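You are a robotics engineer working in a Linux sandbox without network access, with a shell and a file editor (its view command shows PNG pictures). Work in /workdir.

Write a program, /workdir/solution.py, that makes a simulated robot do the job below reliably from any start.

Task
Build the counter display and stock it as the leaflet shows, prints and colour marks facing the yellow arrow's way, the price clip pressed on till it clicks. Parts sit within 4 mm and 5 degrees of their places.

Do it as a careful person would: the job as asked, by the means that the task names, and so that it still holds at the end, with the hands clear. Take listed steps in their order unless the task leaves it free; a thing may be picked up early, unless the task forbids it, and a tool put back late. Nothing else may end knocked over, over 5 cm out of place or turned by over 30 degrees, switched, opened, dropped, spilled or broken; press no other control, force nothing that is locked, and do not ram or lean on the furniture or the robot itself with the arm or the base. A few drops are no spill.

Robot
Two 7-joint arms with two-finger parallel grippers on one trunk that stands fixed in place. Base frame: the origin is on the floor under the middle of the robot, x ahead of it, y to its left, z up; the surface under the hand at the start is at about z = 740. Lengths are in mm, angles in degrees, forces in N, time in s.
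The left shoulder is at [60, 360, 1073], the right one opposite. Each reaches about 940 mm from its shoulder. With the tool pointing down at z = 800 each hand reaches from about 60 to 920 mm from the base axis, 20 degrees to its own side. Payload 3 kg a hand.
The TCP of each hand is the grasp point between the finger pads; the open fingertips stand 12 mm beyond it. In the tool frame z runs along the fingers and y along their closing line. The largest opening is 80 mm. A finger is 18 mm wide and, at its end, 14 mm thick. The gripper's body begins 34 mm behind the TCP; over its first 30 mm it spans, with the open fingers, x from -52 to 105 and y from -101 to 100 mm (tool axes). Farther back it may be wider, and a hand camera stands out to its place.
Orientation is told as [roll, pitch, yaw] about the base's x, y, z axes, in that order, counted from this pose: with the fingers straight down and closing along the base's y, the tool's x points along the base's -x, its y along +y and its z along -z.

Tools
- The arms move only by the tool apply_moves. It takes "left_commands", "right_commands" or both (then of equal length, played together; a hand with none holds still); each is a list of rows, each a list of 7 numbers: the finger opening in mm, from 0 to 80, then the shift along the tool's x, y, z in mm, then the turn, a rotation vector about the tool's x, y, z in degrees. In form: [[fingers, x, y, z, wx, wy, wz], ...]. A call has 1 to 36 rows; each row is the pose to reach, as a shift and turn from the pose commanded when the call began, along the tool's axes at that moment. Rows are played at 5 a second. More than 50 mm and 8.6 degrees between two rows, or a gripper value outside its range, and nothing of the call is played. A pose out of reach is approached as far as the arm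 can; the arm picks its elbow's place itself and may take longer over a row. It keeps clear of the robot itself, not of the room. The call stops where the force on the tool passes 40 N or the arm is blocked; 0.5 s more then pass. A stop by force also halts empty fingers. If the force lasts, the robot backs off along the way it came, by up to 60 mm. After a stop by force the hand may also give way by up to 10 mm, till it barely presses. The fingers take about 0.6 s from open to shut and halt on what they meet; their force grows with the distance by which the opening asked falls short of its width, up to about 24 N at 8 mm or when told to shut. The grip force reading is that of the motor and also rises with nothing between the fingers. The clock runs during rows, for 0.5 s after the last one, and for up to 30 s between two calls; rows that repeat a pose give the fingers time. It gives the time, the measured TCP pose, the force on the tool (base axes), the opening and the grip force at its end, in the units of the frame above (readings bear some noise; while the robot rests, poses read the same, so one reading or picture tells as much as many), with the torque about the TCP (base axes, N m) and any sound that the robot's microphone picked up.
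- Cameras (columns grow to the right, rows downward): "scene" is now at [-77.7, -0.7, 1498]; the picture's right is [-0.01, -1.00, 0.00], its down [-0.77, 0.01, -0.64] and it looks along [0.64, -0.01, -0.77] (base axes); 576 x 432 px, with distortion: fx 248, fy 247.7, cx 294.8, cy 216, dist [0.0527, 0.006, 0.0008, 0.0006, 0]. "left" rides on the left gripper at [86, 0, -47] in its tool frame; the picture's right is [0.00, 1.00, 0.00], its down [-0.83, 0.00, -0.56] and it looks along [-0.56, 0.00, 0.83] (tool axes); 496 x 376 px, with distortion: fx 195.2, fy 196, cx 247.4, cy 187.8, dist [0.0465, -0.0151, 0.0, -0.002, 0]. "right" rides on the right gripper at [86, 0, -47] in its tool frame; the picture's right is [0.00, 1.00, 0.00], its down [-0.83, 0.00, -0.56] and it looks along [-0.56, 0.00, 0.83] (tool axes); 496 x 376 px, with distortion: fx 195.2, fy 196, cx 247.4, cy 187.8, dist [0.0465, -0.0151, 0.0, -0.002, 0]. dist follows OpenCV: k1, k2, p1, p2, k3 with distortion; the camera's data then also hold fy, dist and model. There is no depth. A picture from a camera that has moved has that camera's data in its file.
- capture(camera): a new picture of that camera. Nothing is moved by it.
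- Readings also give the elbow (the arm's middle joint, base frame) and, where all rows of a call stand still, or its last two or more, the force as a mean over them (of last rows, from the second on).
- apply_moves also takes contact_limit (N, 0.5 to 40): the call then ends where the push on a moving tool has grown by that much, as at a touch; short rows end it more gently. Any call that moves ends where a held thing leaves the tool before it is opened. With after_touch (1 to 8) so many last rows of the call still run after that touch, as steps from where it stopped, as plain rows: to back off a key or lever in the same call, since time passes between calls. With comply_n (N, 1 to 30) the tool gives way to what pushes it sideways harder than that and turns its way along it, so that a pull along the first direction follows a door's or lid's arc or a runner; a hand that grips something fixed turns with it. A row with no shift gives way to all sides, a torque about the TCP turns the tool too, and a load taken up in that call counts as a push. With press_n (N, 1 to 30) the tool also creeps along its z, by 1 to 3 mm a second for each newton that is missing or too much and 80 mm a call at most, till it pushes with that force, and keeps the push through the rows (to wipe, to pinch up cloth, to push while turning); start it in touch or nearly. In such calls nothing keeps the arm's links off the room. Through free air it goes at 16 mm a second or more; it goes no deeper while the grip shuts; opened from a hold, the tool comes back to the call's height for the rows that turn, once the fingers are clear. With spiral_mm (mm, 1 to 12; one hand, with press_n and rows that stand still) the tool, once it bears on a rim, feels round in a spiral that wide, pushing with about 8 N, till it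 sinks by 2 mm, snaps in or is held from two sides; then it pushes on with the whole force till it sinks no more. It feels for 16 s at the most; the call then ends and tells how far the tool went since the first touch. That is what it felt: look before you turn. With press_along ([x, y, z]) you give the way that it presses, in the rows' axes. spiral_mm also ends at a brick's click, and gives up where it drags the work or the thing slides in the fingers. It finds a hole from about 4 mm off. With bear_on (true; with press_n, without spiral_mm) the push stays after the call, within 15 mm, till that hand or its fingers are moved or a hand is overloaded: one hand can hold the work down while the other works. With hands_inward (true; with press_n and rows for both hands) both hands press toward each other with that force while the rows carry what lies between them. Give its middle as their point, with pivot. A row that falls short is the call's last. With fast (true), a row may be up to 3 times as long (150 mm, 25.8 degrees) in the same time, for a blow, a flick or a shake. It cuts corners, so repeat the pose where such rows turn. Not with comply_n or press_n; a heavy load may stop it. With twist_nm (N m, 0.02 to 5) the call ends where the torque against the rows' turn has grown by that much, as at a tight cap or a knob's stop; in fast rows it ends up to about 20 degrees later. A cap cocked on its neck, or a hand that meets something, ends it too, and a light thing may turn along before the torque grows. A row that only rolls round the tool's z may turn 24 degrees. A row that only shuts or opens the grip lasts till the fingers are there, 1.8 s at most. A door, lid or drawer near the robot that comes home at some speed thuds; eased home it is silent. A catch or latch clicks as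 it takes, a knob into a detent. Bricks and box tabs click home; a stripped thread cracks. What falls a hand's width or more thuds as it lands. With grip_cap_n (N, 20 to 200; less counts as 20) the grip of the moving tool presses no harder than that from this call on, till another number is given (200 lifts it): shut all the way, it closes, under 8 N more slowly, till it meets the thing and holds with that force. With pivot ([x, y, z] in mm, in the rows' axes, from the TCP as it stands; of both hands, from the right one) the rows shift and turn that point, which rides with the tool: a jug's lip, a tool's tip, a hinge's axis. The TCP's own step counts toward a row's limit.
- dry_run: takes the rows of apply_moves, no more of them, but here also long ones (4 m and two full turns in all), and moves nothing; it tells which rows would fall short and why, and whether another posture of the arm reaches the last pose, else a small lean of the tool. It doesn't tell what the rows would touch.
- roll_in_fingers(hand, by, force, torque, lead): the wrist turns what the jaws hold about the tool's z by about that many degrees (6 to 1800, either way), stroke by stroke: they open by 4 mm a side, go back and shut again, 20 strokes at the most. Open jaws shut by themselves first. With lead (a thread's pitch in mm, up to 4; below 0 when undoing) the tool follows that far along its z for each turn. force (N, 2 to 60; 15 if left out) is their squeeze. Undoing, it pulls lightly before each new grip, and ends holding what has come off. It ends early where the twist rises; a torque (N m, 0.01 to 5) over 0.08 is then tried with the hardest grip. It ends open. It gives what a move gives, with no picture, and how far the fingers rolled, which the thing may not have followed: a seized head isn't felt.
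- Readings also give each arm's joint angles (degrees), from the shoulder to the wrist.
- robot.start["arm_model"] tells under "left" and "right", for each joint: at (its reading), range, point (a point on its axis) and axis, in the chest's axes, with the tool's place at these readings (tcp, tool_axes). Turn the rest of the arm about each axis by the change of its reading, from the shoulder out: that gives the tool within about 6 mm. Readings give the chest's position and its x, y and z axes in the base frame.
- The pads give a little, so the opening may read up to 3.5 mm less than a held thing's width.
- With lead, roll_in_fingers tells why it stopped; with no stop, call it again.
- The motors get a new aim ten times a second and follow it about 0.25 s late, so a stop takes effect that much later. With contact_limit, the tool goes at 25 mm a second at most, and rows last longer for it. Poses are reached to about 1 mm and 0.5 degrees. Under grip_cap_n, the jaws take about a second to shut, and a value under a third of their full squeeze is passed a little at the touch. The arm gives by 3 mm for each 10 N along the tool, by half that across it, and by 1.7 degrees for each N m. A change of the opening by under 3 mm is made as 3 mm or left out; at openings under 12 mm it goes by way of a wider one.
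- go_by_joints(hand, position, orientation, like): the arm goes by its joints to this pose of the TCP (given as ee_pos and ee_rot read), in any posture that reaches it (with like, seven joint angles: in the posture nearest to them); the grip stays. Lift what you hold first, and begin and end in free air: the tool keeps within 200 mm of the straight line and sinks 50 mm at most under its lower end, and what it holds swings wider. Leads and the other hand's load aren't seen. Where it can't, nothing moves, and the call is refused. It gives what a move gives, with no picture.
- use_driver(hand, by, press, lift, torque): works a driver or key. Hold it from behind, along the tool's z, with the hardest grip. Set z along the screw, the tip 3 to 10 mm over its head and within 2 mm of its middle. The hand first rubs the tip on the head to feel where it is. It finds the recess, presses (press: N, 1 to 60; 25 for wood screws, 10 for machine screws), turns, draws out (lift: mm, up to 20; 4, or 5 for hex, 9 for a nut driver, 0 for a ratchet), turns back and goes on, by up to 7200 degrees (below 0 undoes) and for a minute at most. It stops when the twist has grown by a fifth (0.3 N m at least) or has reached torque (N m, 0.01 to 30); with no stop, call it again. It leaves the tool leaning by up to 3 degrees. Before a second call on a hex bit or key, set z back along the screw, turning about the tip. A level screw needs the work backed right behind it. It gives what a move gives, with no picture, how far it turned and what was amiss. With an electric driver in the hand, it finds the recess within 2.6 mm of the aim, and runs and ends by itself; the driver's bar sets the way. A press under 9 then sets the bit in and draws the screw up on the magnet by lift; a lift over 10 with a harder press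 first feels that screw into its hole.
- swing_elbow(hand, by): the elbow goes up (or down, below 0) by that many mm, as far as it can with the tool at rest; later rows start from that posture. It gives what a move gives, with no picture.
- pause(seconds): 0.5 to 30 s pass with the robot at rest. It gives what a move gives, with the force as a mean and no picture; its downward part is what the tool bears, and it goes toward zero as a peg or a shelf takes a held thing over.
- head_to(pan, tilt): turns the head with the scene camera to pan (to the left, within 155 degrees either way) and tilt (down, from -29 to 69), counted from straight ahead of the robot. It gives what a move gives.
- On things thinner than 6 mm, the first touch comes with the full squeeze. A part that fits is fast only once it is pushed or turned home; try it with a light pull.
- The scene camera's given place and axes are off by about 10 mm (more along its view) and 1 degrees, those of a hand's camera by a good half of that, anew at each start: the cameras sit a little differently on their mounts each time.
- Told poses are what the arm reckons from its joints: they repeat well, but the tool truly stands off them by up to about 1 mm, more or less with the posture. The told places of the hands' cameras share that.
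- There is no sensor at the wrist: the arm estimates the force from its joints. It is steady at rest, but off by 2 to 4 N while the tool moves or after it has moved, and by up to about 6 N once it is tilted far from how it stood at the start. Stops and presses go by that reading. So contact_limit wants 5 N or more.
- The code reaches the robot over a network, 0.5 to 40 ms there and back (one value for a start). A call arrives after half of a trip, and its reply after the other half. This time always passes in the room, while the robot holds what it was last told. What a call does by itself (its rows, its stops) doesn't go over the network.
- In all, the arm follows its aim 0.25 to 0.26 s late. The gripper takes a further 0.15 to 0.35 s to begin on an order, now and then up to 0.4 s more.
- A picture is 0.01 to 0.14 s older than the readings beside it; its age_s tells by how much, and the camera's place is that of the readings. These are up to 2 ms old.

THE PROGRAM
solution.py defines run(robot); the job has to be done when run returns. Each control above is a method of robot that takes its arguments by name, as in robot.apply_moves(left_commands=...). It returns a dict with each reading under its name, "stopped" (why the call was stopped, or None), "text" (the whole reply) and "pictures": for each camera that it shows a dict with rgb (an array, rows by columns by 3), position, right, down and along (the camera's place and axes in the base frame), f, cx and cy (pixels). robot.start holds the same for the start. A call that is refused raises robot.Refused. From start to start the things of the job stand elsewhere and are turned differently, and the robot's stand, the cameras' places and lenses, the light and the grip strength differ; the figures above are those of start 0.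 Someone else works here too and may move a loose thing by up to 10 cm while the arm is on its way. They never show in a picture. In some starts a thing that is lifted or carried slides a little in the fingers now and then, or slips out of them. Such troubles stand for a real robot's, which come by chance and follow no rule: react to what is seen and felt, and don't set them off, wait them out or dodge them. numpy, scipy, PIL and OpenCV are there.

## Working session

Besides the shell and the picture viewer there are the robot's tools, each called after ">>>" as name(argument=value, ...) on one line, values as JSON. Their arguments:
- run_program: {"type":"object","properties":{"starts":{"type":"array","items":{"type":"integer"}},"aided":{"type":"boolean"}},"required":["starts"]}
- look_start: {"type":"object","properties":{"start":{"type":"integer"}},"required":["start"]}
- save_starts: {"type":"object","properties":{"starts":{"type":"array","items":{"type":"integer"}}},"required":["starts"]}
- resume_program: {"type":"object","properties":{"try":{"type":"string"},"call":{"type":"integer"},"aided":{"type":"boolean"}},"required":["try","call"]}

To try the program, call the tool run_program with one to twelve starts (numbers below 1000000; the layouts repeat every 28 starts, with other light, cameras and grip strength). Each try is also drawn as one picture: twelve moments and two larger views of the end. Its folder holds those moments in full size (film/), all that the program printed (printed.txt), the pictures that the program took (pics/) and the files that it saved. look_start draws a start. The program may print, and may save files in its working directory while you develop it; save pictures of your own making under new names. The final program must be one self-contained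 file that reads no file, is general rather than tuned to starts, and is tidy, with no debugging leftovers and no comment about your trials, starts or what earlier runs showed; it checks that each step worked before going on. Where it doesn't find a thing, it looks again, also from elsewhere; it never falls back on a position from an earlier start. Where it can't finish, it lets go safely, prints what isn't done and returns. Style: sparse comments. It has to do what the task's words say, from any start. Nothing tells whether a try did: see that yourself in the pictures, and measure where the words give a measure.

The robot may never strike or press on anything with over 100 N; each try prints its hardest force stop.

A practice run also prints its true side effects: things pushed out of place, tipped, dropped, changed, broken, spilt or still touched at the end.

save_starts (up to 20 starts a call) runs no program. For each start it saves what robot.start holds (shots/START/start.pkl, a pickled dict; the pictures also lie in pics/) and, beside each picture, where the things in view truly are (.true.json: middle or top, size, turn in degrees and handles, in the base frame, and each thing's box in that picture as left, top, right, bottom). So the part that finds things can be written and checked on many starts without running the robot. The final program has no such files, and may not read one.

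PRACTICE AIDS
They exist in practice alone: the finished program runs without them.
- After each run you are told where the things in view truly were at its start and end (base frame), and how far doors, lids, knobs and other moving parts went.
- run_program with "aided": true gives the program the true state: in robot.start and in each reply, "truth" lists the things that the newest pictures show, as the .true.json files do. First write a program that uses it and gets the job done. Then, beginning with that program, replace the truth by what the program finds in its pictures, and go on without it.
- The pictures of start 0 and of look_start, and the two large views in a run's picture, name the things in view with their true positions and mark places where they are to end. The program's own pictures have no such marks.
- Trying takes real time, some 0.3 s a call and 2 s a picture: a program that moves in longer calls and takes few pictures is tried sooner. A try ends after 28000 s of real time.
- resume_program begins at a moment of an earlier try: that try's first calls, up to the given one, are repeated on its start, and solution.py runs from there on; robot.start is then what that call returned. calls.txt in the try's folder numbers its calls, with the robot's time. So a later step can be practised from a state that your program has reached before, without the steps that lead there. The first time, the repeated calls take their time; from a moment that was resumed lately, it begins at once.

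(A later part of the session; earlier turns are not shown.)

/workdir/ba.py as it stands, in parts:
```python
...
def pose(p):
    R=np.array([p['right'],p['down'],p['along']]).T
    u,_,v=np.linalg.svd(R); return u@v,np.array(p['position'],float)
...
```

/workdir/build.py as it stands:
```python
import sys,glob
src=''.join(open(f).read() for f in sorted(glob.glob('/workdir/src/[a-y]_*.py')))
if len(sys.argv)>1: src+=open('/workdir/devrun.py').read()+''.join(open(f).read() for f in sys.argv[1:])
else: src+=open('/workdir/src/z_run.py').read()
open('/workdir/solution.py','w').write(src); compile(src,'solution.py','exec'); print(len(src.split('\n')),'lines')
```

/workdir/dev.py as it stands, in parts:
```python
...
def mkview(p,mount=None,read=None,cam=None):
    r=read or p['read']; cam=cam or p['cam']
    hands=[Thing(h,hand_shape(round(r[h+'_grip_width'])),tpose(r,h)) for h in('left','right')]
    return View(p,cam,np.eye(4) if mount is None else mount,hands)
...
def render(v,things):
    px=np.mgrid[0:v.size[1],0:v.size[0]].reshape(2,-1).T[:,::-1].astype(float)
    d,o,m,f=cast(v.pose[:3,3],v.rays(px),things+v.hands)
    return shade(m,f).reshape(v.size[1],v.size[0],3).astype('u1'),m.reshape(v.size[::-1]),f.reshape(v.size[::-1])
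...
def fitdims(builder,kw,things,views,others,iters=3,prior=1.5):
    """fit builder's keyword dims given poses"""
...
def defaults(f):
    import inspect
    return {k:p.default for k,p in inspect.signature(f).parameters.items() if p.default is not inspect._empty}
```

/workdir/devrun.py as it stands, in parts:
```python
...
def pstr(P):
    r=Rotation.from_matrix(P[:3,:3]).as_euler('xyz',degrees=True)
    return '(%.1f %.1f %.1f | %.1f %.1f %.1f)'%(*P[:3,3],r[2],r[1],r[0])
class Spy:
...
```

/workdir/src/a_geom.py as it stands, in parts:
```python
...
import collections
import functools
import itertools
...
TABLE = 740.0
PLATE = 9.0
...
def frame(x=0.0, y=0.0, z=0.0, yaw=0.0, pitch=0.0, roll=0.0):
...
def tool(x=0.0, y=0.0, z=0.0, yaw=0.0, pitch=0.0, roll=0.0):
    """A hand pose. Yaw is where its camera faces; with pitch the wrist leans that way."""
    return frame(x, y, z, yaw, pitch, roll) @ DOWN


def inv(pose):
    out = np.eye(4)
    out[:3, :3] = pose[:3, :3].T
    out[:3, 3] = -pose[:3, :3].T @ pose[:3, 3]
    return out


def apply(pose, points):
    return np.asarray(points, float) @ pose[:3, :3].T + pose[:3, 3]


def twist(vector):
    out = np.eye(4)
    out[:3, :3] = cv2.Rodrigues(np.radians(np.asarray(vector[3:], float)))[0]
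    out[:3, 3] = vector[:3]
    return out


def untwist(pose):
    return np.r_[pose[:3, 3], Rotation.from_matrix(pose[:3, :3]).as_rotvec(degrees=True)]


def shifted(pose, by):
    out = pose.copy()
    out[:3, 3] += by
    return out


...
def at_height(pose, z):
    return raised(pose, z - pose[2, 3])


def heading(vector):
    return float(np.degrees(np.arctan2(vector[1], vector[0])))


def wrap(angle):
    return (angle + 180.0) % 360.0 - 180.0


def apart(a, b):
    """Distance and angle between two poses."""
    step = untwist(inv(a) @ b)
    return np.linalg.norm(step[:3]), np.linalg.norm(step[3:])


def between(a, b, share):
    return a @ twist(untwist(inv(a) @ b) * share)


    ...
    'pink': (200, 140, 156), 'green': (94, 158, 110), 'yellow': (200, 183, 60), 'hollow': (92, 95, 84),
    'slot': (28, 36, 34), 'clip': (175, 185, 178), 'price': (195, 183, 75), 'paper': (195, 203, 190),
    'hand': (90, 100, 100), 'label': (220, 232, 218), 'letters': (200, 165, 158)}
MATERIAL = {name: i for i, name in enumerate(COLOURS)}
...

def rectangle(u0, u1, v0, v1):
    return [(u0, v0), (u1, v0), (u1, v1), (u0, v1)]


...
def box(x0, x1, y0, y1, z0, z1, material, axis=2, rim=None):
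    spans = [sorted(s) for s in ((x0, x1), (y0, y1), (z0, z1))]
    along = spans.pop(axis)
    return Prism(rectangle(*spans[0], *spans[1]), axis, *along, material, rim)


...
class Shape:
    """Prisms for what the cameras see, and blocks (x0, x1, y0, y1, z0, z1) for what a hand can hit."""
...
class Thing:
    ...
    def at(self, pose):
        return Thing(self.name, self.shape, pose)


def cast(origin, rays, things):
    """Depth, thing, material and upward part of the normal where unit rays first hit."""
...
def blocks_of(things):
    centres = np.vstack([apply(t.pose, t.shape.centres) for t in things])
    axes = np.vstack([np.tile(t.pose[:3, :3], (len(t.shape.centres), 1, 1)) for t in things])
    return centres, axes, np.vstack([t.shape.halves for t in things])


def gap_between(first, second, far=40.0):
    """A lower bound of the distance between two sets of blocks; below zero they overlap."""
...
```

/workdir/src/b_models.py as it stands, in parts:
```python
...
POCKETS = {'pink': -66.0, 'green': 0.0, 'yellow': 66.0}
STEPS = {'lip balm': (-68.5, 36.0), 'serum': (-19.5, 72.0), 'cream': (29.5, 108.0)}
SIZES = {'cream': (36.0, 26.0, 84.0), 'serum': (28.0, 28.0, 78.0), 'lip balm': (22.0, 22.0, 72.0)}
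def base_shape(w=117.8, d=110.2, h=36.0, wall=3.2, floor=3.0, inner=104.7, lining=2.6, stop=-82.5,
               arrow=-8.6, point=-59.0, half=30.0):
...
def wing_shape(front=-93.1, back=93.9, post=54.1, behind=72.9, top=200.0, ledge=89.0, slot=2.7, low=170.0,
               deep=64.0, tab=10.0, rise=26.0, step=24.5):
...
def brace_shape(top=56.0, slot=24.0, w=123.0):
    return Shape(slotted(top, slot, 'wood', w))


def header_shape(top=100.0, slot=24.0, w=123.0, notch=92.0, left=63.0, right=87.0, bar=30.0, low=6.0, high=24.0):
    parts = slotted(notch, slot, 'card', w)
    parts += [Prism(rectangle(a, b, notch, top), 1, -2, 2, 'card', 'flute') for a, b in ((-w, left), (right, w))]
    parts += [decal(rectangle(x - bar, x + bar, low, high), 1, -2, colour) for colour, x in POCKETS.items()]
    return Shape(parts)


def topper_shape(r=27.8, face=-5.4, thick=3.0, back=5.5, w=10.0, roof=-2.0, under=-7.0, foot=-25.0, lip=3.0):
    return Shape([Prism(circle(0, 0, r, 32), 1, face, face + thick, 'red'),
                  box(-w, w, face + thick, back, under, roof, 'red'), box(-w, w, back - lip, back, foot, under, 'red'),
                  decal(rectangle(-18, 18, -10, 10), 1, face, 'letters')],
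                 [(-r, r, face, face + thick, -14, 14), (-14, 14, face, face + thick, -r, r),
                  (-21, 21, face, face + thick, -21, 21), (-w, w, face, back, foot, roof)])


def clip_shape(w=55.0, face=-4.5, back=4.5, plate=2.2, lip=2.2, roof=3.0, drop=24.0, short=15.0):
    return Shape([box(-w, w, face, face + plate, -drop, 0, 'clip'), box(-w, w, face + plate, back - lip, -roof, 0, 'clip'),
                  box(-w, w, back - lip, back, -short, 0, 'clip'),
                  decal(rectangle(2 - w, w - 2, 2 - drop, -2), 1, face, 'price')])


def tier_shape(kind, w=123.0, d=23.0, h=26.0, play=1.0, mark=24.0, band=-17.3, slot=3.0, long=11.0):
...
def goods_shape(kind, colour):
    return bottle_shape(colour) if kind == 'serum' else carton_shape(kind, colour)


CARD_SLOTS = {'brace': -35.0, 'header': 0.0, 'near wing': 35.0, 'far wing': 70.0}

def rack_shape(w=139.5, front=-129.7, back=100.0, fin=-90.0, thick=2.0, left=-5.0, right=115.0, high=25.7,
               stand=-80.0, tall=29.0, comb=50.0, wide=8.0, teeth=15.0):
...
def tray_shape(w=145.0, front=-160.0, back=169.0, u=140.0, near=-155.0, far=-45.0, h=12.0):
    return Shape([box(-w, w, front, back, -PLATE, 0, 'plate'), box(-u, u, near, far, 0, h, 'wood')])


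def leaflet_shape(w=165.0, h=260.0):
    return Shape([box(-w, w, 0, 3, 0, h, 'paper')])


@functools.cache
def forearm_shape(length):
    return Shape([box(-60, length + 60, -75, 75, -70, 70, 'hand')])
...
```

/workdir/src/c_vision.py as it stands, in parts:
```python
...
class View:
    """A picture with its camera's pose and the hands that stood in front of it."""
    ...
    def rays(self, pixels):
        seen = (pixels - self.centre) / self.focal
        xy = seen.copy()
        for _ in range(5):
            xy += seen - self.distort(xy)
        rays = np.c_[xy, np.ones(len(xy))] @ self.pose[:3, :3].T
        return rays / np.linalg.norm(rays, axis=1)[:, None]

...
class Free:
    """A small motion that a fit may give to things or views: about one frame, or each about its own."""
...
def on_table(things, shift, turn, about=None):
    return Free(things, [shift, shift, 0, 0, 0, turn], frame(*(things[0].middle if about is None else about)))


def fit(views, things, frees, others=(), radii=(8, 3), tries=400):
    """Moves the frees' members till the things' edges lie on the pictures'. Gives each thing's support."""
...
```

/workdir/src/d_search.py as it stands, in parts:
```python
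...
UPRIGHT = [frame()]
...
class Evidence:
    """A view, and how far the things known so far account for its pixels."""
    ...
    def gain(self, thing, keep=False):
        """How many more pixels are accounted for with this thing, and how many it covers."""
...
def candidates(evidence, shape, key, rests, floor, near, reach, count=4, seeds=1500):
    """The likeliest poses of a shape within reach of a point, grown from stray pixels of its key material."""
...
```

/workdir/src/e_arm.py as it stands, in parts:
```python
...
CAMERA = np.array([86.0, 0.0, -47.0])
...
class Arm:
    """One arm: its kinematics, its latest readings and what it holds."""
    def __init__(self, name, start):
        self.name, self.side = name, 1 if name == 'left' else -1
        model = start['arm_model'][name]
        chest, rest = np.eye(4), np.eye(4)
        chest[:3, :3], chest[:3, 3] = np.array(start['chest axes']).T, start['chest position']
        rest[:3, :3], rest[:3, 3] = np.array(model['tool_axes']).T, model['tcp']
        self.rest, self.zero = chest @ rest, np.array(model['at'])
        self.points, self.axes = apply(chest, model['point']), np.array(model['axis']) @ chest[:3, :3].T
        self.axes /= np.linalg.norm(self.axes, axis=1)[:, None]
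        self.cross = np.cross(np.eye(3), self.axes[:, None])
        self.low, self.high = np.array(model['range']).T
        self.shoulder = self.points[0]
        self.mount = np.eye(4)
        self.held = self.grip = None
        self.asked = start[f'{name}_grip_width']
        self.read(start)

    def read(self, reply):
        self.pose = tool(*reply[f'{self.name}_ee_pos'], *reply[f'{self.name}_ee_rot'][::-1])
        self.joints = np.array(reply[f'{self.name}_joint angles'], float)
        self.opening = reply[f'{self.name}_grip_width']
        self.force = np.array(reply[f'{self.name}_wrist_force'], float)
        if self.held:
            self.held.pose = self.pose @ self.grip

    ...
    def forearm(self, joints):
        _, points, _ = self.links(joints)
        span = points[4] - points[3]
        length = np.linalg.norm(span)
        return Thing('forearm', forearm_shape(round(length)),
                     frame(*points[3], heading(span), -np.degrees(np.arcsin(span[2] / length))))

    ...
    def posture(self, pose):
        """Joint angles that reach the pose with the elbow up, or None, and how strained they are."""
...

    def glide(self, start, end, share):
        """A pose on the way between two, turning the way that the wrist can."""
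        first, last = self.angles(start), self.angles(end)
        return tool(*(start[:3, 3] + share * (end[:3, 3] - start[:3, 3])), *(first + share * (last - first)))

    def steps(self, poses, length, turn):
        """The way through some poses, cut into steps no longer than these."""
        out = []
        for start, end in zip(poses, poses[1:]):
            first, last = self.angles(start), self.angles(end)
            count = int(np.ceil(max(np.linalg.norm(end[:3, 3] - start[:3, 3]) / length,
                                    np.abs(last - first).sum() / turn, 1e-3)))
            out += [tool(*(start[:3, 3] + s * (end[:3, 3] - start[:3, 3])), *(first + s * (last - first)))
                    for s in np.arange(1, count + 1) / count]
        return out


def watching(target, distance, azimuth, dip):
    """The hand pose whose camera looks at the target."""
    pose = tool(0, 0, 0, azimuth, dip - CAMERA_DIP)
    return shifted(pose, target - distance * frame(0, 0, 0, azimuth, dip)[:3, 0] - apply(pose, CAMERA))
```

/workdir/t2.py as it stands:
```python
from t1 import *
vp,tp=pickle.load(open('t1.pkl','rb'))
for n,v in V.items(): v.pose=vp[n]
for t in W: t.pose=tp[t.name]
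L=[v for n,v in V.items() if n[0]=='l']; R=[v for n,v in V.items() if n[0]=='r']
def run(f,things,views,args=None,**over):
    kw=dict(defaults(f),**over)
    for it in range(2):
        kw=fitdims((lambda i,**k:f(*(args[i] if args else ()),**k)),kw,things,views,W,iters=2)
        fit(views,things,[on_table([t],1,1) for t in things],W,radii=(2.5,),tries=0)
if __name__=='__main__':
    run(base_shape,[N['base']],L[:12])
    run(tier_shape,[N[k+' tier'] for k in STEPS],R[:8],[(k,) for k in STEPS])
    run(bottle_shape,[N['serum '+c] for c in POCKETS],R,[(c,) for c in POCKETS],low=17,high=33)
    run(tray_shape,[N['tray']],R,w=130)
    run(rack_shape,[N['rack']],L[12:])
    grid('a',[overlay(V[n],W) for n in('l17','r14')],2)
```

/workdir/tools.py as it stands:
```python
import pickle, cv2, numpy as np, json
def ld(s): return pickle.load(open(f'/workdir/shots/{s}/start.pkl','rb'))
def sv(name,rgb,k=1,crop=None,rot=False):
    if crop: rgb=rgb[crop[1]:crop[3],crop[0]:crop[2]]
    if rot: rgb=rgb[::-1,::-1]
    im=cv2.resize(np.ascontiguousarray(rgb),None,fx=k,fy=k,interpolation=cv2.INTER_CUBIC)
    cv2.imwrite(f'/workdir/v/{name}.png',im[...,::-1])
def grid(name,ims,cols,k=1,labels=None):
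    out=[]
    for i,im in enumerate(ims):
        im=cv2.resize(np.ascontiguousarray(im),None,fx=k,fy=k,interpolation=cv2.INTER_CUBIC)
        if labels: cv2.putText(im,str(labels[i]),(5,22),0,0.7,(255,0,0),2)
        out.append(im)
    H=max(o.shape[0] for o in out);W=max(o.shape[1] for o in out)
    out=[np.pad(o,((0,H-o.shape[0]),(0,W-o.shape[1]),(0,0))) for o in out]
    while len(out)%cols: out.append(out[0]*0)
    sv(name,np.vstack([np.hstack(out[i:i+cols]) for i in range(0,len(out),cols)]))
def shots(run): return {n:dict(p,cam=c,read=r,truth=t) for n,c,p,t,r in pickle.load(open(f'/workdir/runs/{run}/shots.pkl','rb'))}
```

```bash
cd /workdir; cut -c1-900 runs/007_start0/log.txt; head -5 runs/007_start0/calls.txt | cut -c1-200
```

```text
0.36752820014953613 {'stopped': None, 'text': 'left hand would fall short: row 2, 3 (row 2: the arm is stretched; short by 264.0 mm and 0.0 degrees; another posture of the arm reaches the last pose)', 'left hand would fall short': 'row 2, 3 (row 2: the arm is stretched; short by 264.0 mm and 0.0 degrees; another posture of the arm reaches the last pose)'}
0.7538776397705078 left hand would fall short: row 3, 4 (row 3: joint 7 at its end (1 is at the shoulder); short by 0.0 mm and 24.0 degrees; another posture of the arm reaches the last pose)
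0.04865002632141113 every row is in reach
#1 apply l t2 n9 [499.4, 100.1, 1000.1] [-60.1, 9.9, 0.1] w 80.0 F [-1.2, -0.9, -0.7]  
0.6765031814575195 err [ 0.4 -0.5 -0.  -0.1 -0.1  0.1]
  paused [ 0.4 -0.1  0.3 -0.1 -0.1 -0. ] [-0.1 -0.2 -1.7]
#2 apply l t4 n1 [500.6, 99.6, 999.3] [-60.0, 9.9, 0.1] w 80.0 F [-0.7, 1.1, -0.1]  
  corr [-0.8  0.3  0.6 -0.1 -0.1 -0. ]
#3 apply l t5 n1 [499.3, 99.8, 1000.9] [-60.1, 10.1, -0.3] w 80.0 F [0.4, 2.3, 1.6]  
  corr [ 0.3 -0.7 -0.9  0.3  0.1  0.1]
#4 apply l t6 n1 [500.3, 100.7, 999.9] [-60.0, 9.9, 0.1] w 80.0 F [0.2, 1.1, 0.1]  
  corr [ 0.4  0.6  0.2 -0.1 -0.1 -0. ]
#5 apply l t9 n14 [480.5, 30.1, 900.1] [20.2, -14.9, 0.3] w 80.0 F [0.0, 2.9, 1.4]  
1.089895248413086 err [-0.5 -0.1  0.  -0.4  0.1 -0.2]
  paused [-0.3 -0.1 -0.  -0.3  0.2  0. ] [0.  3.  1.5]
#6 apply l t11 n1 [479.3, 30.0, 899.9] [20.1, -15.3, 0.1] w 80.0 F [0.7, 3.0, 0.8]  
  corr [ 0.7  0.2 -0.1 -0.1 -0.3 -0.1]
#7 apply l t11 n1 [480.4, 30.1, 900.1] [20.2, -15.1, -0.4] w 80.0 F [-0.1, 0.6, -0.2]  
  corr [-0.4 -0.   0.   0.3 -0.1 -0.2]
#8 apply l t12 n1 [480.6, 30.0, 900.1] [19.5, -14.8, 0.2] w 80.0 F [-0.7, 0.8, 0.0]  
  corr [-0.6 -0.2  0.  -0.1  0.2  0.5]
#9 apply l t13 n1 [479.2, 29.8, 880.2] [20.1, -14.9, 0.2] w 80.0 F [0.7, 2.0, 1.7]  
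0.21288204193115234 err [ 0.7  0.1 -0.4 -0.2  0.1 -0.1]
  paused [ 0.7  0.3 -0.2 -0.3  0.2  0. ] [0.7 2.  1.5]
#10 apply l t14 n1 [480.0, 30.2, 879.9] [20.2, -15.1, -0.4] w 80.0 F [1.6, 2.4, 1.0]  
  corr [-0.   0.2  0.1  0.3 -0.1 -0.2]
#11 apply l t15 n1 [479.7, 28.9, 880.1] [20.0, -15.3, 0.1] w 80.0 F [1.1, 3.1, -0.1]  
  corr [ 0.6 -0.9 -0.3 -0.1 -0.3 -0. ]
#12 apply l t16 n1 [481.1, 30.6, 880.0] [20.1, -14.6, -0.2] w 80.0 F [-0.8, 1.4, 1.4]  
  corr [-1.2  0.2  0.3  0.2  0.4 -0.1]
#13 apply l t21 n21 [600.1, 130.2, 950.1] [-130.3, 0.1, -0.3] w 80.0 F [1.2, 1.9, 1.2]  
1.4008212089538574 err [ 0.2 -0.1 -0.1  0.3  0.1  0.3]
  paused [-0.2 -0.2 -0.1  0.2  0.2 -0. ] [0.7 2.4 1.1]
#14 apply l t22 n1 [599.7, 130.2, 950.1] [-130.0, -0.2, 0.1] w 80.0 F [2.0, 2.0, 1.6]  
  corr [-0.  -0.4 -0.1 -0.1 -0.2 -0. ]
#15 apply l t23 n1 [599.8, 129.3, 950.1] [-130.0, 0.3, 0.1] w 80.0 F [0.1, 2.8, 1.0]  
  corr [-0.7  0.3 -0.1 -0.1  0.3  0. ]
#16 apply l t24 n1 [599.8, 130.2, 950.1] [-130.0, 0.2, 0.1] w 80.0 F [-0.4, 2.0, 0.8]  
  corr [ 0.  -0.3 -0.1 -0.1  0.2  0. ]
['stopped', 'text', 'taken', 'pictures'] taken
[-10.7  18.   35.2 117.8 -14.1  48.1 -97.3] [ -5.9 -28.9  -0.  143.2  -0.   65.7  -5.9]
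#17 go_by l t27 n0 [449.7, 399.8, 1099.6] [0.1, -0.1, 0.0] w 80.0 F [0.6, 0.1, -1.6] {'hand': 'left'} 
0.8201658725738525 time: 26.6
left_ee_pos: [449.7, 399.8, 1099.6]
left_ee_rot: [0.0, -0.1, 0.1]
left_wrist_force: [0.6, 0.1, -1.6]
left_moment: [0.0, -0.09, -0.12]
left_grip_width: 80.0
left_finger_force: 0.0
left_joint angles: [-5.9, -28.9, 0.1, 143.2, 0.1, 65.5, -5.8]
left_elbow: [-20.0, 352.1, 1390.0]
right_ee_pos: [540.7, -264.0, 1069.3]
right_ee_rot: [0.0, 0.0, 0.0]
right_wrist_force: [0.2, 0.7, -0.6]
right_moment: [-0.07, 0.06, 0.04]
right_grip_width: 80.0
right_finger_force: 0.0
right_joint angles: [5.7, -9.6, 5.4, 129.8, 1.0, 59.8, 10.5]
right_elbow: [87.0, -349.1, 1398.0]
chest position: [0.1, -0.1, 1073.2]
chest axes: [[1.0, 0.0001, -0.0001], [-0.0001, 1.0, 0.0], [0.0001, 0.0, 1.0]]
head pan, tilt: [-0.5, 50.4]
#18 apply l t28 n2 [449.8, 399.7, 1099.6] [0.0, -0.1, 0.0] w 0.0 F [0.0, 0.4, -1.4]  
#19 apply l t30 n2 [449.8, 399.7, 1099.6] [0.0, -0.1, 0.0] w 30.0 F [0.0, 0.4, -1.4]  
#20 apply l t31 n2 [449.8, 399.7, 1099.6] [0.0, -0.1, 0.0] w 27.1 F [-0.1, 0.4, -1.3]  
#21 apply l t32 n2 [449.8, 399.7, 1099.6] [0.0, -0.1, 0.0] w 52.1 F [-0.1, 0.5, -1.3]  
#22 apply l t33 n2 [449.8, 399.7, 1099.6] [0.0, -0.1, 0.0] w 80.0 F [0.0, 0.5, -1.4]  
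#23 apply l t35 n2 [449.8, 399.7, 1099.6] [0.0, -0.1, 0.0] w 10.3 F [0.0, 0.4, -1.2]  
#24 apply l t37 n1 [450.3, 399.6, 1059.9] [0.0, -0.1, 0.0] w 10.3 F [0.4, 0.9, 1.1] {'contact_limit': 5} 
#25 apply l t38 n2 [450.0, 399.9, 1100.3] [0.0, -0.1, 0.0] w 10.3 F [2.0, 2.3, 1.2]  
#26 apply l t40 n1 [449.9, 399.7, 1060.3] [0.0, -0.1, 0.0] w 10.3 F [1.3, 1.9, 0.5] {'contact_limit': 5} 
#27 apply l t41 n2 [449.8, 400.1, 1100.0] [0.0, -0.1, 0.0] w 10.3 F [0.0, 1.7, -0.3]  
#28 apply l t43 n1 [449.6, 400.2, 1060.0] [0.0, -0.1, 0.0] w 10.3 F [1.3, 1.3, 1.7] {'contact_limit': 6} 
#29 apply l t44 n2 [449.7, 400.1, 1100.0] [0.0, -0.1, 0.0] w 10.3 F [-0.9, 1.3, 0.3]  
#30 apply l t46 n1 [450.2, 400.1, 1059.4] [0.0, -0.1, 0.0] w 10.3 F [-1.4, 3.6, 0.8] {'contact_limit': 6} 
#31 apply l t47 n2 [449.7, 400.3, 1100.3] [0.0, -0.1, 0.0] w 10.3 F [0.2, 2.2, 0.5]  
#32 apply l t49 n1 [449.9, 400.3, 1060.3] [0.0, -0.1, 0.0] w 10.3 F [-0.1, 0.8, 2.1] {'contact_limit': 8} 
#33 apply l t50 n2 [450.0, 400.6, 1099.6] [0.0, -0.1, 0.0] w 10.3 F [-0.1, 3.6, 0.4]  
#34 apply l t51 n1 [450.2, 400.4, 1088.7] [0.0, -0.1, 0.0] w 10.3 F [-1.3, 1.6, 2.4] {'press_n': 5} 
time: 50.7
left_ee_pos: [450.2, 400.4, 1088.7]
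left_ee_rot: [0.0, -0.1, 0.0]
left_wrist_force: [-1.3, 1.6, 2.4]
left_moment: [-0.23, -0.16, -0.08]
left_grip_width: 10.3
left_finger_force: 0.0
left_joint angles: [-5.5, -28.3, -0.4, 144.4, -0.2, 63.8, -5.7]
left_elbow: [-16.9, 352.9, 1390.1]
right_ee_pos: [540.6, -264.2, 1069.4]
right_ee_rot: [0.0, 0.0, 0.0]
right_wrist_force: [-0.4, 0.5, -1.3]
right_moment: [-0.12, 0.07, -0.03]
right_grip_width: 80.0
right_finger_force: 0.0
right_joint angles: [5.7, -9.6, 5.4, 129.8, 1.0, 59.8, 10.5]
right_elbow: [87.0, -349.1, 1398.0]
left joints allow a turn about the tool's z of: [260.0, -180.0]
chest position: [-0.0, -0.1, 1073.2]
chest axes: [[1.0, 0.0, 0.0], [0.0, 1.0, 0.0], [0.0, 0.0, 1.0]]
head pan, tilt: [-0.5, 50.4]
1 0.0 s dry_run
2 0.0 s dry_run
3 0.0 s dry_run
4 2.5 s apply_moves
5 3.5 s pause
```

```bash
cd /workdir; cat > t5.py <<'E'
from t2 import *
st=ld(0); v=mkview(st['pictures']['right'],twist(CAL['right']),read=st,cam='right'); vs=mkview(st['pictures']['scene'],read=st,cam='scene')
px=np.array([[363,6],[887,8],[768,360],[399,349]])/2; px=np.array([495,375])-px
r=v.rays(px); e=v.pose[:3,3]
for k in (2,3): print(e+r[k]*(742-e[2])/r[k,2])
for z in (900,920,940,960,980,1000): 
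    p=[e+r[k]*(z-e[2])/r[k,2] for k in(0,1)]; print(z,p,np.linalg.norm(p[0]-p[1]))
grid('a',[ld(s)['pictures']['scene']['rgb'][70:280,250:520] for s in (0,2,5,6,7,10,11,26)],4,1.3)
E
python t5.py
```

```text
[ 712.6  -572.93  742.  ]
[ 731.95 -148.21  742.  ]
900 [array([1312.37,  -48.22,  900.  ]), array([1268.35, -872.92,  900.  ])] 825.8735766859012
920 [array([1230.68,  -68.54,  920.  ]), array([1190.81, -815.31,  920.  ])] 747.8389078496934
940 [array([1148.99,  -88.86,  940.  ]), array([1113.28, -757.71,  940.  ])] 669.8042390134858
960 [array([1067.3 , -109.17,  960.  ]), array([1035.75, -700.1 ,  960.  ])] 591.7695701772781
980 [array([ 985.61, -129.49,  980.  ]), array([ 958.22, -642.5 ,  980.  ])] 513.7349013410703
1000 [array([ 903.92, -149.81, 1000.  ]), array([ 880.69, -584.89, 1000.  ])] 435.70023250486264
```

View /workdir/v/a.png

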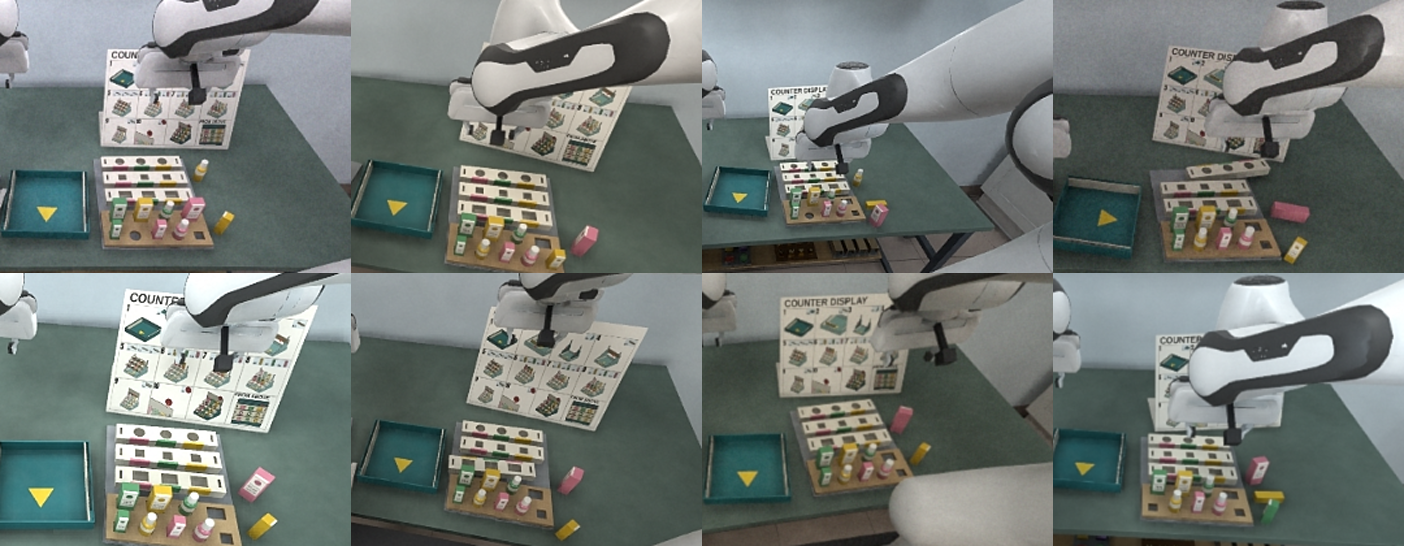

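```bash
cd /workdir; python - <<'E'
b=open('/workdir/src/b_models.py').read()
i=b.index('def leaflet_shape'); j=b.index('@functools.cache\ndef forearm')
b=b[:i]+'''def leaflet_shape(w=212.0, h=306.0):
    return Shape([box(-w, w, 0, 3, 0, h, 'paper')])


'''+b[j:]
open('/workdir/src/b_models.py','w').write(b)
E
cat > t5.py <<'E'
from t2 import *
st=ld(0); v=mkview(st['pictures']['right'],twist(CAL['right']),read=st,cam='right')
t=Thing('leaflet',leaflet_shape(),frame(722,-360,741,-92.6,0,-31))
vs=[v]+R
print(fit(vs,[t],[Free([t],[5,5,2,3,0,3])],W,radii=(8,3))[t],pstr(t.pose))
fitdims(lambda i,**k:leaflet_shape(**k),defaults(leaflet_shape),[t],vs,W)
print(fit(vs,[t],[Free([t],[5,5,2,3,0,3])],W,radii=(8,3))[t],pstr(t.pose))
im,m,f=render(v,W+[t]); print(np.median(v.image[m==MATERIAL['paper']],0),f[m==MATERIAL['paper']].mean())
E
python t5.py
```

```text
(np.float64(0.8085903316979134), 2327) (721.0 -358.2 745.1 | yaw -92.55 p 0.03 r -31.02)
leaflet w=211.68(0.06), h=304.16(0.27) match 0.82
(np.float64(0.8332872624942956), 2387) (721.0 -357.9 745.2 | yaw -92.58 p 0.01 r -30.72)
[180.22 188.48 180.41] 0.5108228668598224
```

```bash
cd /workdir; python - <<'E'
b=open('/workdir/src/b_models.py').read()
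b=b.replace('''def leaflet_shape(w=212.0, h=306.0):
    return Shape([box(-w, w, 0, 3, 0, h, 'paper')])
''','''def leaflet_shape(w=211.7, h=304.0):
    return Shape([box(-w, w, 0, 3, 0, h, 'paper')])


def joined(*parts):
    """One shape of several, each given with its pose."""
    return Shape([prism.moved(pose) for shape, pose in parts for prism in shape.prisms])
''')
open('/workdir/src/b_models.py','w').write(b)
a=open('/workdir/src/a_geom.py').read()
a=a.replace("'paper': (195, 203, 190)","'paper': (215, 225, 213)").replace("import functools","import copy\nimport functools")
a=a.replace('''

def rectangle(''','''
    def moved(self, pose):
        out = copy.copy(self)
        out.corners, out.middle = apply(pose, self.corners), apply(pose, self.middle)
        out.normals = self.normals @ pose[:3, :3].T
        out.offsets = self.offsets + out.normals @ pose[:3, 3]
        return out


def rectangle(''')
open('/workdir/src/a_geom.py','w').write(a)
e=open('/workdir/src/e_arm.py').read()
i=e.index('    def glide'); j=e.index('    def steps')
e=e[:i]+e[j:]
e=e.replace('''        self.read(start)

''','''        self.read(start)
        self.aim, self.moves = self.pose, 0

''',1)
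open('/workdir/src/e_arm.py','w').write(e)
E
cat > src/f_cell.py <<'E'


# ---------------------------------------------------------------- moving about

WORKTOP = Thing('table', Shape([box(100, 1500, -1200, 1200, -80, 0, 'table')]), frame(0, 0, TABLE))


class Trouble(Exception):
    """A step can't go on as planned."""


class Cell:
    """The robot, the things known to be around it, and ways of moving among them."""

    def __init__(self, robot):
        self.robot = robot
        self.left, self.right = self.arms = [Arm(name, robot.start) for name in ('left', 'right')]
        self.things = []
        self.reply = robot.start

    def other(self, arm):
        return self.right if arm is self.left else self.left

    def note(self, reply):
        self.reply = reply
        for arm in self.arms:
            arm.read(reply)
        return reply['stopped']

    def rows(self, arm, poses):
        rows, last = [], np.zeros(3)
        for pose in poses:
            row = untwist(inv(arm.aim) @ pose)
            around = row[3:] * (1 - 360 / max(np.linalg.norm(row[3:]), 1e-6))
            last = min(row[3:], around, key=lambda turn: np.linalg.norm(turn - last))
            rows.append([float(v) for v in (arm.asked, *row[:3], *last)])
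        return {f'{arm.name}_commands': rows}

    def move(self, arm, *poses, step=45.0, rest=1, **options):
        """Goes straight from pose to pose. Gives why it stopped, if it did."""
        way = []
        for start, end in zip([arm.aim, *poses], poses):
            way += arm.steps([start, end], step, 8.0) + [end] * rest
        while way:
            count = sum(1 for _ in itertools.takewhile(lambda pose: apart(arm.aim, pose)[1] < 150, way[:36]))
            part, way = way[:count], way[count:]
            stopped = self.note(self.robot.apply_moves(**self.rows(arm, part), **options))
            shift, turn = apart(part[-1], arm.pose)
            if stopped or shift > 4 or turn > 2.5:
                arm.aim, arm.moves = arm.pose, 0
                return stopped or 'fell short'
            # The pose commanded is not told, so it is tracked, and drawn toward the pose measured.
            arm.moves += 1
            arm.aim = between(part[-1], arm.pose, max(0.2, 1 / arm.moves))
        return None

    def fingers(self, arm, opening):
        arm.asked = opening
        self.note(self.robot.apply_moves(**self.rows(arm, [arm.aim] * 2)))

    def in_reach(self, arm, poses):
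        way = arm.steps([arm.aim, *poses], 2000, 70)
        return 'fall short' not in self.robot.dry_run(**self.rows(arm, way[:36]))['text']

    def obstacles(self, *without):
        return blocks_of([WORKTOP] + [t for t in self.things if t not in without])

    def body(self, arm):
        return [arm.hand(), arm.forearm(arm.joints)] + [arm.held] * bool(arm.held)

    def clearance(self, arm, poses, obstacles, opening=None, load=None, enough=-np.inf):
        """The least gap of a hand and its load, a (thing, grip), on the way through some poses."""
        least, skip = np.inf, 0
        for pose in [poses[0], *arm.steps(poses, 5.0, 2.0)]:
            skip -= 1
            if skip < 0:
                moving = [arm.hand(pose, opening)] + ([load[0].at(pose @ load[1])] if load else [])
                gap = gap_between(blocks_of(moving), obstacles)
                least, skip = min(least, gap), int((gap - 12) / 8)
                if least < enough:
                    break
        return least

    def routes(self, arm, start, goal, obstacles, opening=None, load=None):
        """Free ways between two poses: straight, or up, across and down."""
        def gap(*poses, enough=-np.inf):
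            return self.clearance(arm, poses, obstacles, opening, load, enough)

        first, last = gap(start) - 0.6, gap(goal) - 0.6
        need = min(14, first, last)
        if (need > 7 or apart(start, goal)[0] < 25) and gap(start, goal, enough=need) >= need:
            yield [goal]
        for height in np.arange(max(start[2, 3], goal[2, 3]) + 5, 1290, 30):
            up, over = at_height(start, height), at_height(goal, height)
            if gap(up, over, enough=14) < 14:
                continue
            if gap(start, up, enough=min(3, first)) < min(3, first) or gap(goal, over, enough=min(3, last)) < min(3, last):
                return
            if all(arm.posture(pose)[0] is not None for pose in arm.steps([up, up, over], 90, 45)):
                yield [up, over, goal]
            middle = arm.steps([up, over], np.linalg.norm((up - over)[:3, 3]) / 1.9 + 1, 400)[0]
            out = (middle[:3, 3] - arm.shoulder) * [1, 1, 0]
            middle = shifted(middle, out * (480 / np.linalg.norm(out) - 1))
            if gap(up, middle, over, enough=14) >= 14:
                yield [up, middle, over, goal]

    def travel(self, arm, goal, **options):
        """Takes a hand, with what it holds, to a pose by a free way."""
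        other = self.other(arm)
        self.make_room(arm, [goal])
        for remedy in (None, self.park, self.raise_elbow):
            if remedy:
                remedy(other if remedy == self.park else arm)
            things = [WORKTOP, *(t for t in self.things if t not in (arm.held, other.held)), *self.body(other)]
            load = arm.held and (arm.held, arm.grip)
            for way in itertools.islice(self.routes(arm, arm.aim, goal, blocks_of(things), load=load), 4):
                if self.in_reach(arm, way):
                    stopped = self.move(arm, *way, **options)
                    if not stopped:
                        return
                    if stopped != 'fell short':
                        raise Trouble(f'the {arm.name} hand was stopped on its way: {stopped}')
                    break
        raise Trouble(f'there is no free way for the {arm.name} hand')

    def raise_elbow(self, arm):
        try:
            self.note(self.robot.swing_elbow(hand=arm.name, by=200))
        except self.robot.Refused:
            pass

    def make_room(self, arm, poses):
        """Parks the other arm if it is near these poses."""
        other = self.other(arm)
        mine = [arm.hand(pose, 80) for pose in poses] + [arm.held.at(pose @ arm.grip) for pose in poses if arm.held]
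        mine += [arm.forearm(joints) for joints, _ in map(arm.posture, poses) if joints is not None]
        if gap_between(blocks_of(mine), blocks_of(self.body(other))) < 18:
            self.park(other)

    def park(self, arm):
        """Takes an empty hand out of the way and straightens its arm's posture."""
        goal = tool(470, 440 * arm.side, 1130)
        if arm.held or apart(arm.aim, goal)[0] < 10:
            return
        things = blocks_of([WORKTOP, *self.things, *self.body(self.other(arm))])
        for way in itertools.islice(self.routes(arm, arm.aim, goal, things), 4):
            if self.in_reach(arm, way) and not self.move(arm, *way):
                break
        if arm.pose[2, 3] > 1100 and arm.pose[1, 3] * arm.side > 330 and self.twisted(arm):
            try:
                self.note(self.robot.go_by_joints(hand=arm.name, position=goal[:3, 3].tolist(), orientation=[0, 0, 0],
                                                  like=arm.posture(goal)[0].tolist()))
                arm.aim, arm.moves = arm.pose, 0
            except self.robot.Refused:
                pass

    def twisted(self, arm):
        return abs(arm.joints[2]) > 35

    def picture(self, arm):
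        picture = self.robot.capture(camera=arm.name)['pictures'][arm.name]
        other = self.other(arm)
        return View(picture, arm.name, arm.mount, [arm.hand(), other.hand(), other.forearm(other.joints)])

    def viewpoints(self, arm, points, distance, azimuth=None, dip=55, either=False, extra=(), keep_off=()):
        """Free hand poses that show these points, the best first. Extra things count as being there."""
        target = (points.min(0) + points.max(0)) / 2
        extra = list(extra)
        there = [t for t in self.things if t.name not in [e.name for e in extra]] + extra
        obstacles = blocks_of([WORKTOP, *there, *keep_off])
        options = []
        for turn, down, far in itertools.product(range(0, 360, 15), (30, 42, 55, 68, 80), (1.0, 1.2, 1.45)):
            off = 0 if azimuth is None else abs(wrap(turn - azimuth))
            off = min(off, 180 - off) if either else off
            options.append(((off / 45) ** 2 + ((down - dip) / 30) ** 2 + 2.5 * (far - 1), turn, down, far))
        found = []
        for cost, turn, down, far in sorted(options):
            if len(found) > 5 and cost > found[2][0]:
                break
            pose = watching(target, distance * far, turn, down)
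            joints, strain = arm.posture(pose)
            hand = arm.hand(pose, 80)
            if strain > 2 or gap_between(blocks_of([hand, arm.forearm(joints)]), obstacles) < 22:
                continue
            eye = apply(pose, CAMERA)
            span = np.linalg.norm(points - eye, axis=1)
            rays = (points - eye) / span[:, None]
            local = rays @ frame(0, 0, 0, turn, down)[:3, :3]
            shown = (abs(local[:, 1:]) < local[:, :1] * [1.15, 0.87]).all(1) & (cast(eye, rays, [*there, hand])[0] > span - 5)
            found.append((cost + strain + 7 * (1 - shown.mean()) + apart(arm.aim, pose)[1] / 400, pose))
            found.sort(key=lambda option: option[0])
        return [pose for _, pose in found]

    def look(self, arm, points, distance, **wishes):
        """A picture of these points from a good place."""
        for pose in self.viewpoints(arm, np.asarray(points), distance, **wishes)[:4]:
            try:
                if arm.asked < 80:
                    self.fingers(arm, 80)
                self.travel(arm, pose)
                return self.picture(arm)
            except Trouble:
                continue
        raise Trouble(f'the {arm.name} hand finds no place to look from')
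E
cat > src/g_survey.py <<'E'


# ---------------------------------------------------------------- knowing where things are

RACKED = {'brace': frame(0, -35), 'header': frame(), 'near wing': frame(0, 35, 0, -90), 'far wing': frame(0, 70, 0, -90),
          'topper': frame(-80, -90, 36)}
ON_FIN = frame(55, -90, 28.7)
LEANING = [frame(0, 0, 5, roll=-30.7)]
ANYWHERE = (np.array([520.0, 0.0]), 800.0)


class Survey(Cell):
    """Finds the things and keeps track of them."""

    def __init__(self, robot):
        super().__init__(robot)
        shapes = {'base': base_shape(), 'rack': rack_shape(), 'tray': tray_shape(), 'leaflet': leaflet_shape(),
                  'brace': brace_shape(), 'header': header_shape(), 'near wing': wing_shape(), 'far wing': wing_shape(),
                  'topper': topper_shape(), 'clip': clip_shape()}
        for kind in STEPS:
            shapes[f'{kind} tier'] = tier_shape(kind)
            shapes.update({f'{colour} {kind}': goods_shape(kind, colour) for colour in POCKETS})
        self.part = {name: Thing(name, shape, None) for name, shape in shapes.items()}
        self.base, self.rack, self.tray, self.clip = (self.part[name] for name in ('base', 'rack', 'tray', 'clip'))

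    def put(self, thing, pose):
        thing.pose = pose
        if thing not in self.things:
            self.things.append(thing)

    def floor(self, places):
        """The height of the table or of the plate on it at some places."""
        heights = np.full(len(places), TABLE)
        for thing in (self.rack, self.tray, self.base):
            if thing in self.things:
                local = apply(inv(thing.pose), np.c_[places, heights])[:, :2]
                over = (abs(local - thing.shape.centres[0, :2]) < thing.shape.halves[0, :2]).all(1)
                heights[over] = TABLE + 2 * thing.shape.halves[0, 2]
        return heights

    def rate(self, thing, poses, views, evidence, others):
        """Fits a thing from each of some poses. Gives (merit, share explained, support, pose), the best first."""
        out = []
        for pose in poses:
            trial = thing.at(pose)
            support, count = fit(views, [trial], [on_table([trial], 6, 5)], others, (7, 3), 150)[trial]
            gained, area = sum(e.gain(trial) for e in evidence)
            out.append((gained + 14 * (support - 0.2) * count, gained / (area + 20), support, trial.pose))
        return sorted(out, key=lambda result: -result[0])

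    def search(self, thing, views, key, rests, where=ANYWHERE, turns=(0,), count=3, floor=None, evidence=None):
        others = [t for t in self.things if t is not thing]
        evidence = evidence or [Evidence(view, others) for view in views]
        poses = []
        for pose in candidates(evidence, thing.shape, key, rests, floor or self.floor, *where, count):
            about = frame(*apply(pose, thing.shape.middle))
            for turned in (about @ frame(yaw=turn) @ inv(about) @ pose for turn in turns):
                if all(np.greater(apart(turned, known), (12, 12)).any() for known in poses):
                    poses.append(turned)
        return self.rate(thing, poses, views, evidence, others)

    def find_furniture(self, views):
        """The base, the racks and the leaflet, roughly."""
        def level(height):
            return lambda places: np.full(len(places), height)

        stocked = joined((self.rack.shape, frame()), *((self.part[name].shape, pose) for name, pose in RACKED.items()))
        filled = joined((self.tray.shape, frame()), *((self.part['cream tier'].shape, frame(0, 66 * i)) for i in range(3)))
        for thing, shape, key, rests, turns, height in (
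                (self.part['leaflet'], None, 'paper', LEANING, (0,), TABLE),
                (self.tray, filled, 'wood', UPRIGHT, (0,), TABLE + PLATE),
                (self.base, None, 'yellow', UPRIGHT, (0, 90, 180, 270), TABLE),
                (self.rack, stocked, 'wood', UPRIGHT, (0,), TABLE + PLATE)):
            found = self.search(Thing('', shape or thing.shape, None), views, key, rests, turns=turns, floor=level(height))
            log(thing.name,[(int(f[0]),round(f[1],2),round(f[2],2)) for f in found[:4]],found and pstr(found[0][3]))
            if not found:
                raise Trouble(f'the {thing.name} is not to be seen')
            self.put(thing, found[0][3])
            if thing is self.tray:
                for i, kind in enumerate(('cream', 'lip balm', 'serum')):
                    self.put(self.part[f'{kind} tier'], thing.pose @ frame(0, 66 * i))
        for name, pose in RACKED.items():
            self.put(self.part[name], self.rack.pose @ pose)
E
cat >> dev.py <<'E'
LOG=[]
def log(*a): LOG.append(' '.join(map(str,a)))
class Fake:
    class Refused(Exception): pass
    def __init__(s,st): s.start=st
    def dry_run(s,**k): return {'text':''}
def truth(s): return json.load(open(f'/workdir/shots/{s%28}/pics/000_scene.true.json'))['things']
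def off(P,mid,T,name):
    c=[t for t in T if t['name']==name]; m=apply(P,mid)
    if not c: return None
    t=min(c,key=lambda t:np.linalg.norm(m-t['centre'])); return np.r_[m-t['centre'],wrap(heading(P[:,0])-t['yaw'])]
E
cat > t4.py <<'E'
from dev import *
for s in range(0,28):
    st=ld(s); T=truth(s); t=time.time(); LOG.clear()
    vs=[mkview(st['pictures'][c],read=st,cam=c) for c in ('left','right')]
    S=Survey(Fake(st))
    try: S.find_furniture(vs)
    except Trouble as e: print(s,e); continue
    o=lambda n,m:np.round(off(S.part[n].pose,S.part[n].shape.middle,T,m)[[0,1,3]]).astype(int)
    print(s,o('base','display base'),o('header','header card'),o('lip balm tier','lip balm tier'),pstr(inv(S.tray.pose)@S.part['leaflet'].pose)[:30],'%.1f'%(time.time()-t))
E
python t4.py
```

```text
0 [10  0  0] [-5  1 -1] [-114  -78  -73] (-176.2 -112.8 -4.0 | yaw 2.24 2.5
1 [-6  2 -3] [ -48 -188 -152] [ 318 -140  138] (-268.2 423.4 -4.0 | yaw -58.3 2.7
2 [ 0 -8 -1] [-30  -1   0] [-306  601  171] (-364.7 -305.6 -4.0 | yaw 104. 2.8
3 [  33 -317 -113] [ 285 -693   65] [254 -48  41] (-214.6 -275.9 -4.0 | yaw 10.0 2.9
4 [-2  5  1] [-4 -3  0] [-66 -54 -43] (-104.9 -85.8 -4.0 | yaw 4.28  2.3
5 [-1 -1 -1] [-16  -2   0] [-10 -96  -3] (-288.5 -116.7 -4.0 | yaw -37. 2.6
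6 [-3  1 -7] [-113 -605  148] [-27  -4  14] (95.7 -110.8 -4.0 | yaw 67.24  3.2
7 [ 39 330 161] [ -5 -26  13] [-151  643  166] (-616.8 -112.2 -4.0 | yaw -138 2.0
8 [ -6 -13  -1] [-5 -6 -1] [-3 22 15] (-137.4 82.0 -4.0 | yaw -78.14 2.8
9 [1 4 2] [  0 -19   2] [ 353 -247  -87] (425.9 -130.2 -4.0 | yaw 149.6 2.3
10 [  -6   -2 -180] [-28   1 -20] [-4 -2 -1] (-161.1 264.4 -4.0 | yaw -55.5 2.4
11 [ 123 -372 -147] [-165 -613   78] [-322  -54 -160] (3.4 -207.7 -4.0 | yaw 143.95  1.8
12 [14 -2  0] [-59  -9  21] [-170  -48  -90] (-117.2 76.5 -4.0 | yaw 127.07 2.1
13 [-7  0  2] [-108 -635  128] [ 316 -116  107] (-449.6 175.2 -4.0 | yaw -16.2 2.2
14 [-3  4  1] [-3  3 -1] [ 295 -286  -98] (158.1 -313.3 -4.0 | yaw 9.86  2.1
15 [-5 10  1] [-5 -3  0] [-199  502 -159] (-595.0 247.6 -4.0 | yaw -123. 2.1
16 [-7  0  0] [-6  1  0] [ 314 -174  141] (-261.9 443.7 -4.0 | yaw -64.2 2.3
17 [-19  -8 -11] [-6 -3  0] [-15 -20  12] (-207.2 25.1 -4.0 | yaw -51.10 2.4
18 [ 5  7 -1] [ 4  2 -1] [-238   59   98] (198.1 133.3 -4.0 | yaw 172.65 2.5
19 [ 6 -8  0] [ 7 -4  0] [-206  750  116] (-30.6 -577.7 -4.0 | yaw 161.9 2.5
20 [  0   2 -19] [ -1 -22  10] [-209  536 -178] (-614.9 63.1 -4.0 | yaw -120.4 2.1
21 [ 3 -4 -1] [-5  6  0] [  7 -65   0] (-124.8 30.2 -4.0 | yaw -17.64 2.1
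22 [-1  0  0] [-1  1  0] [-124  -80  -90] (-46.4 -124.1 -4.0 | yaw 24.20 2.4
23 [0 8 1] [ 3  1 -1] [ 334 -203 -116] (318.4 -199.9 -4.0 | yaw 46.70 2.2
24 [-4  3  0] [-18   6   0] [2 4 0] (-89.9 101.2 -4.0 | yaw -40.45 2.3
25 [15  3 -8] [ 9 -6 -1] [-192  574 -178] (-636.6 31.7 -4.0 | yaw -126.9 2.0
26 [ 0 -2 -1] [-3  3  0] [-154  -65  -91] (102.3 -113.5 -4.0 | yaw 14.41 2.3
27 [  7 -10   0] [6 7 0] [-236  595  172] (-423.1 -314.2 -4.0 | yaw 93.8 2.1
```

```bash
cd /workdir; ls src; cat > x2.py <<'E'
def run(robot):
    S=Survey(Spy(robot)); T=robot.start['truth']
    def tp(name,z):
        t=[t for t in T if t['name']==name][0]; return frame(*t['centre'][:2],z,t['yaw'])
    for a in S.arms: S.move(a,at_height(a.aim,1125))
    for a in S.arms:
        S.travel(a,tool(455,230*a.side,1120,0,14)); S.picture(a)
    S.put(S.base,tp('display base',740)); S.put(S.rack,tp('header card',749))
    for n,p in RACKED.items(): S.put(S.part[n],S.rack.pose@p)
    m=tp('lip balm tier',749); S.put(S.tray,frame(*m[:3,3],-90)@frame(0,-66))
    S.put(Thing('goods',Shape([box(-150,350,-260,170,0,95,'white')]),None),S.tray.pose)
    S.put(Thing('leaf',Shape([box(-200,400,230,500,0,290,'white')]),None),S.tray.pose)
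    S.things.pop(); S.put(S.part['leaflet'],S.tray.pose@frame(100,215,-4,0,0,-30))
    pts=apply(S.base.pose,list(itertools.product((-110,0,110),(-100,0,100),(20,))))
    for a in S.arms:
        ahead=heading(S.base.pose[:3,3]-a.shoulder)
        for az,dip in ((60,62),(-30,75),(-120,62)):
            try: S.look(a,pts,230,azimuth=ahead+az*a.side,dip=dip)
            except Trouble as e: log('!!',e)
        if a is S.left:
            p=apply(S.rack.pose,[(x,y,z) for x in(-120,0,120) for y,z in((-130,0),(-60,0),(-35,56),(0,100),(-170,0))])
            for az,dip in ((60,55),(0,75)):
                try: S.look(a,p,230,azimuth=heading(S.rack.pose[:,0])+az,dip=dip)
                except Trouble as e: log('!!',e)
            S.park(a)
        else:
            for p,az,dip in ((apply(S.tray.pose,list(itertools.product((-120,0,120),(0,66,132),(26,)))),0,75),(apply(S.tray.pose,list(itertools.product((-120,0,120,250),(-200,-100,0),(40,)))),0,70),(apply(S.tray.pose,list(itertools.product((0,120,250),(-200,-100,0,100),(40,)))),80,60)):
                try: S.look(a,p,280,azimuth=az,dip=dip)
                except Trouble as e: log('!!',e)
E
python build.py x2.py
```

```text
a_geom.py
b_models.py
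c_vision.py
d_search.py
e_arm.py
f_cell.py
g_survey.py
1241 lines
```

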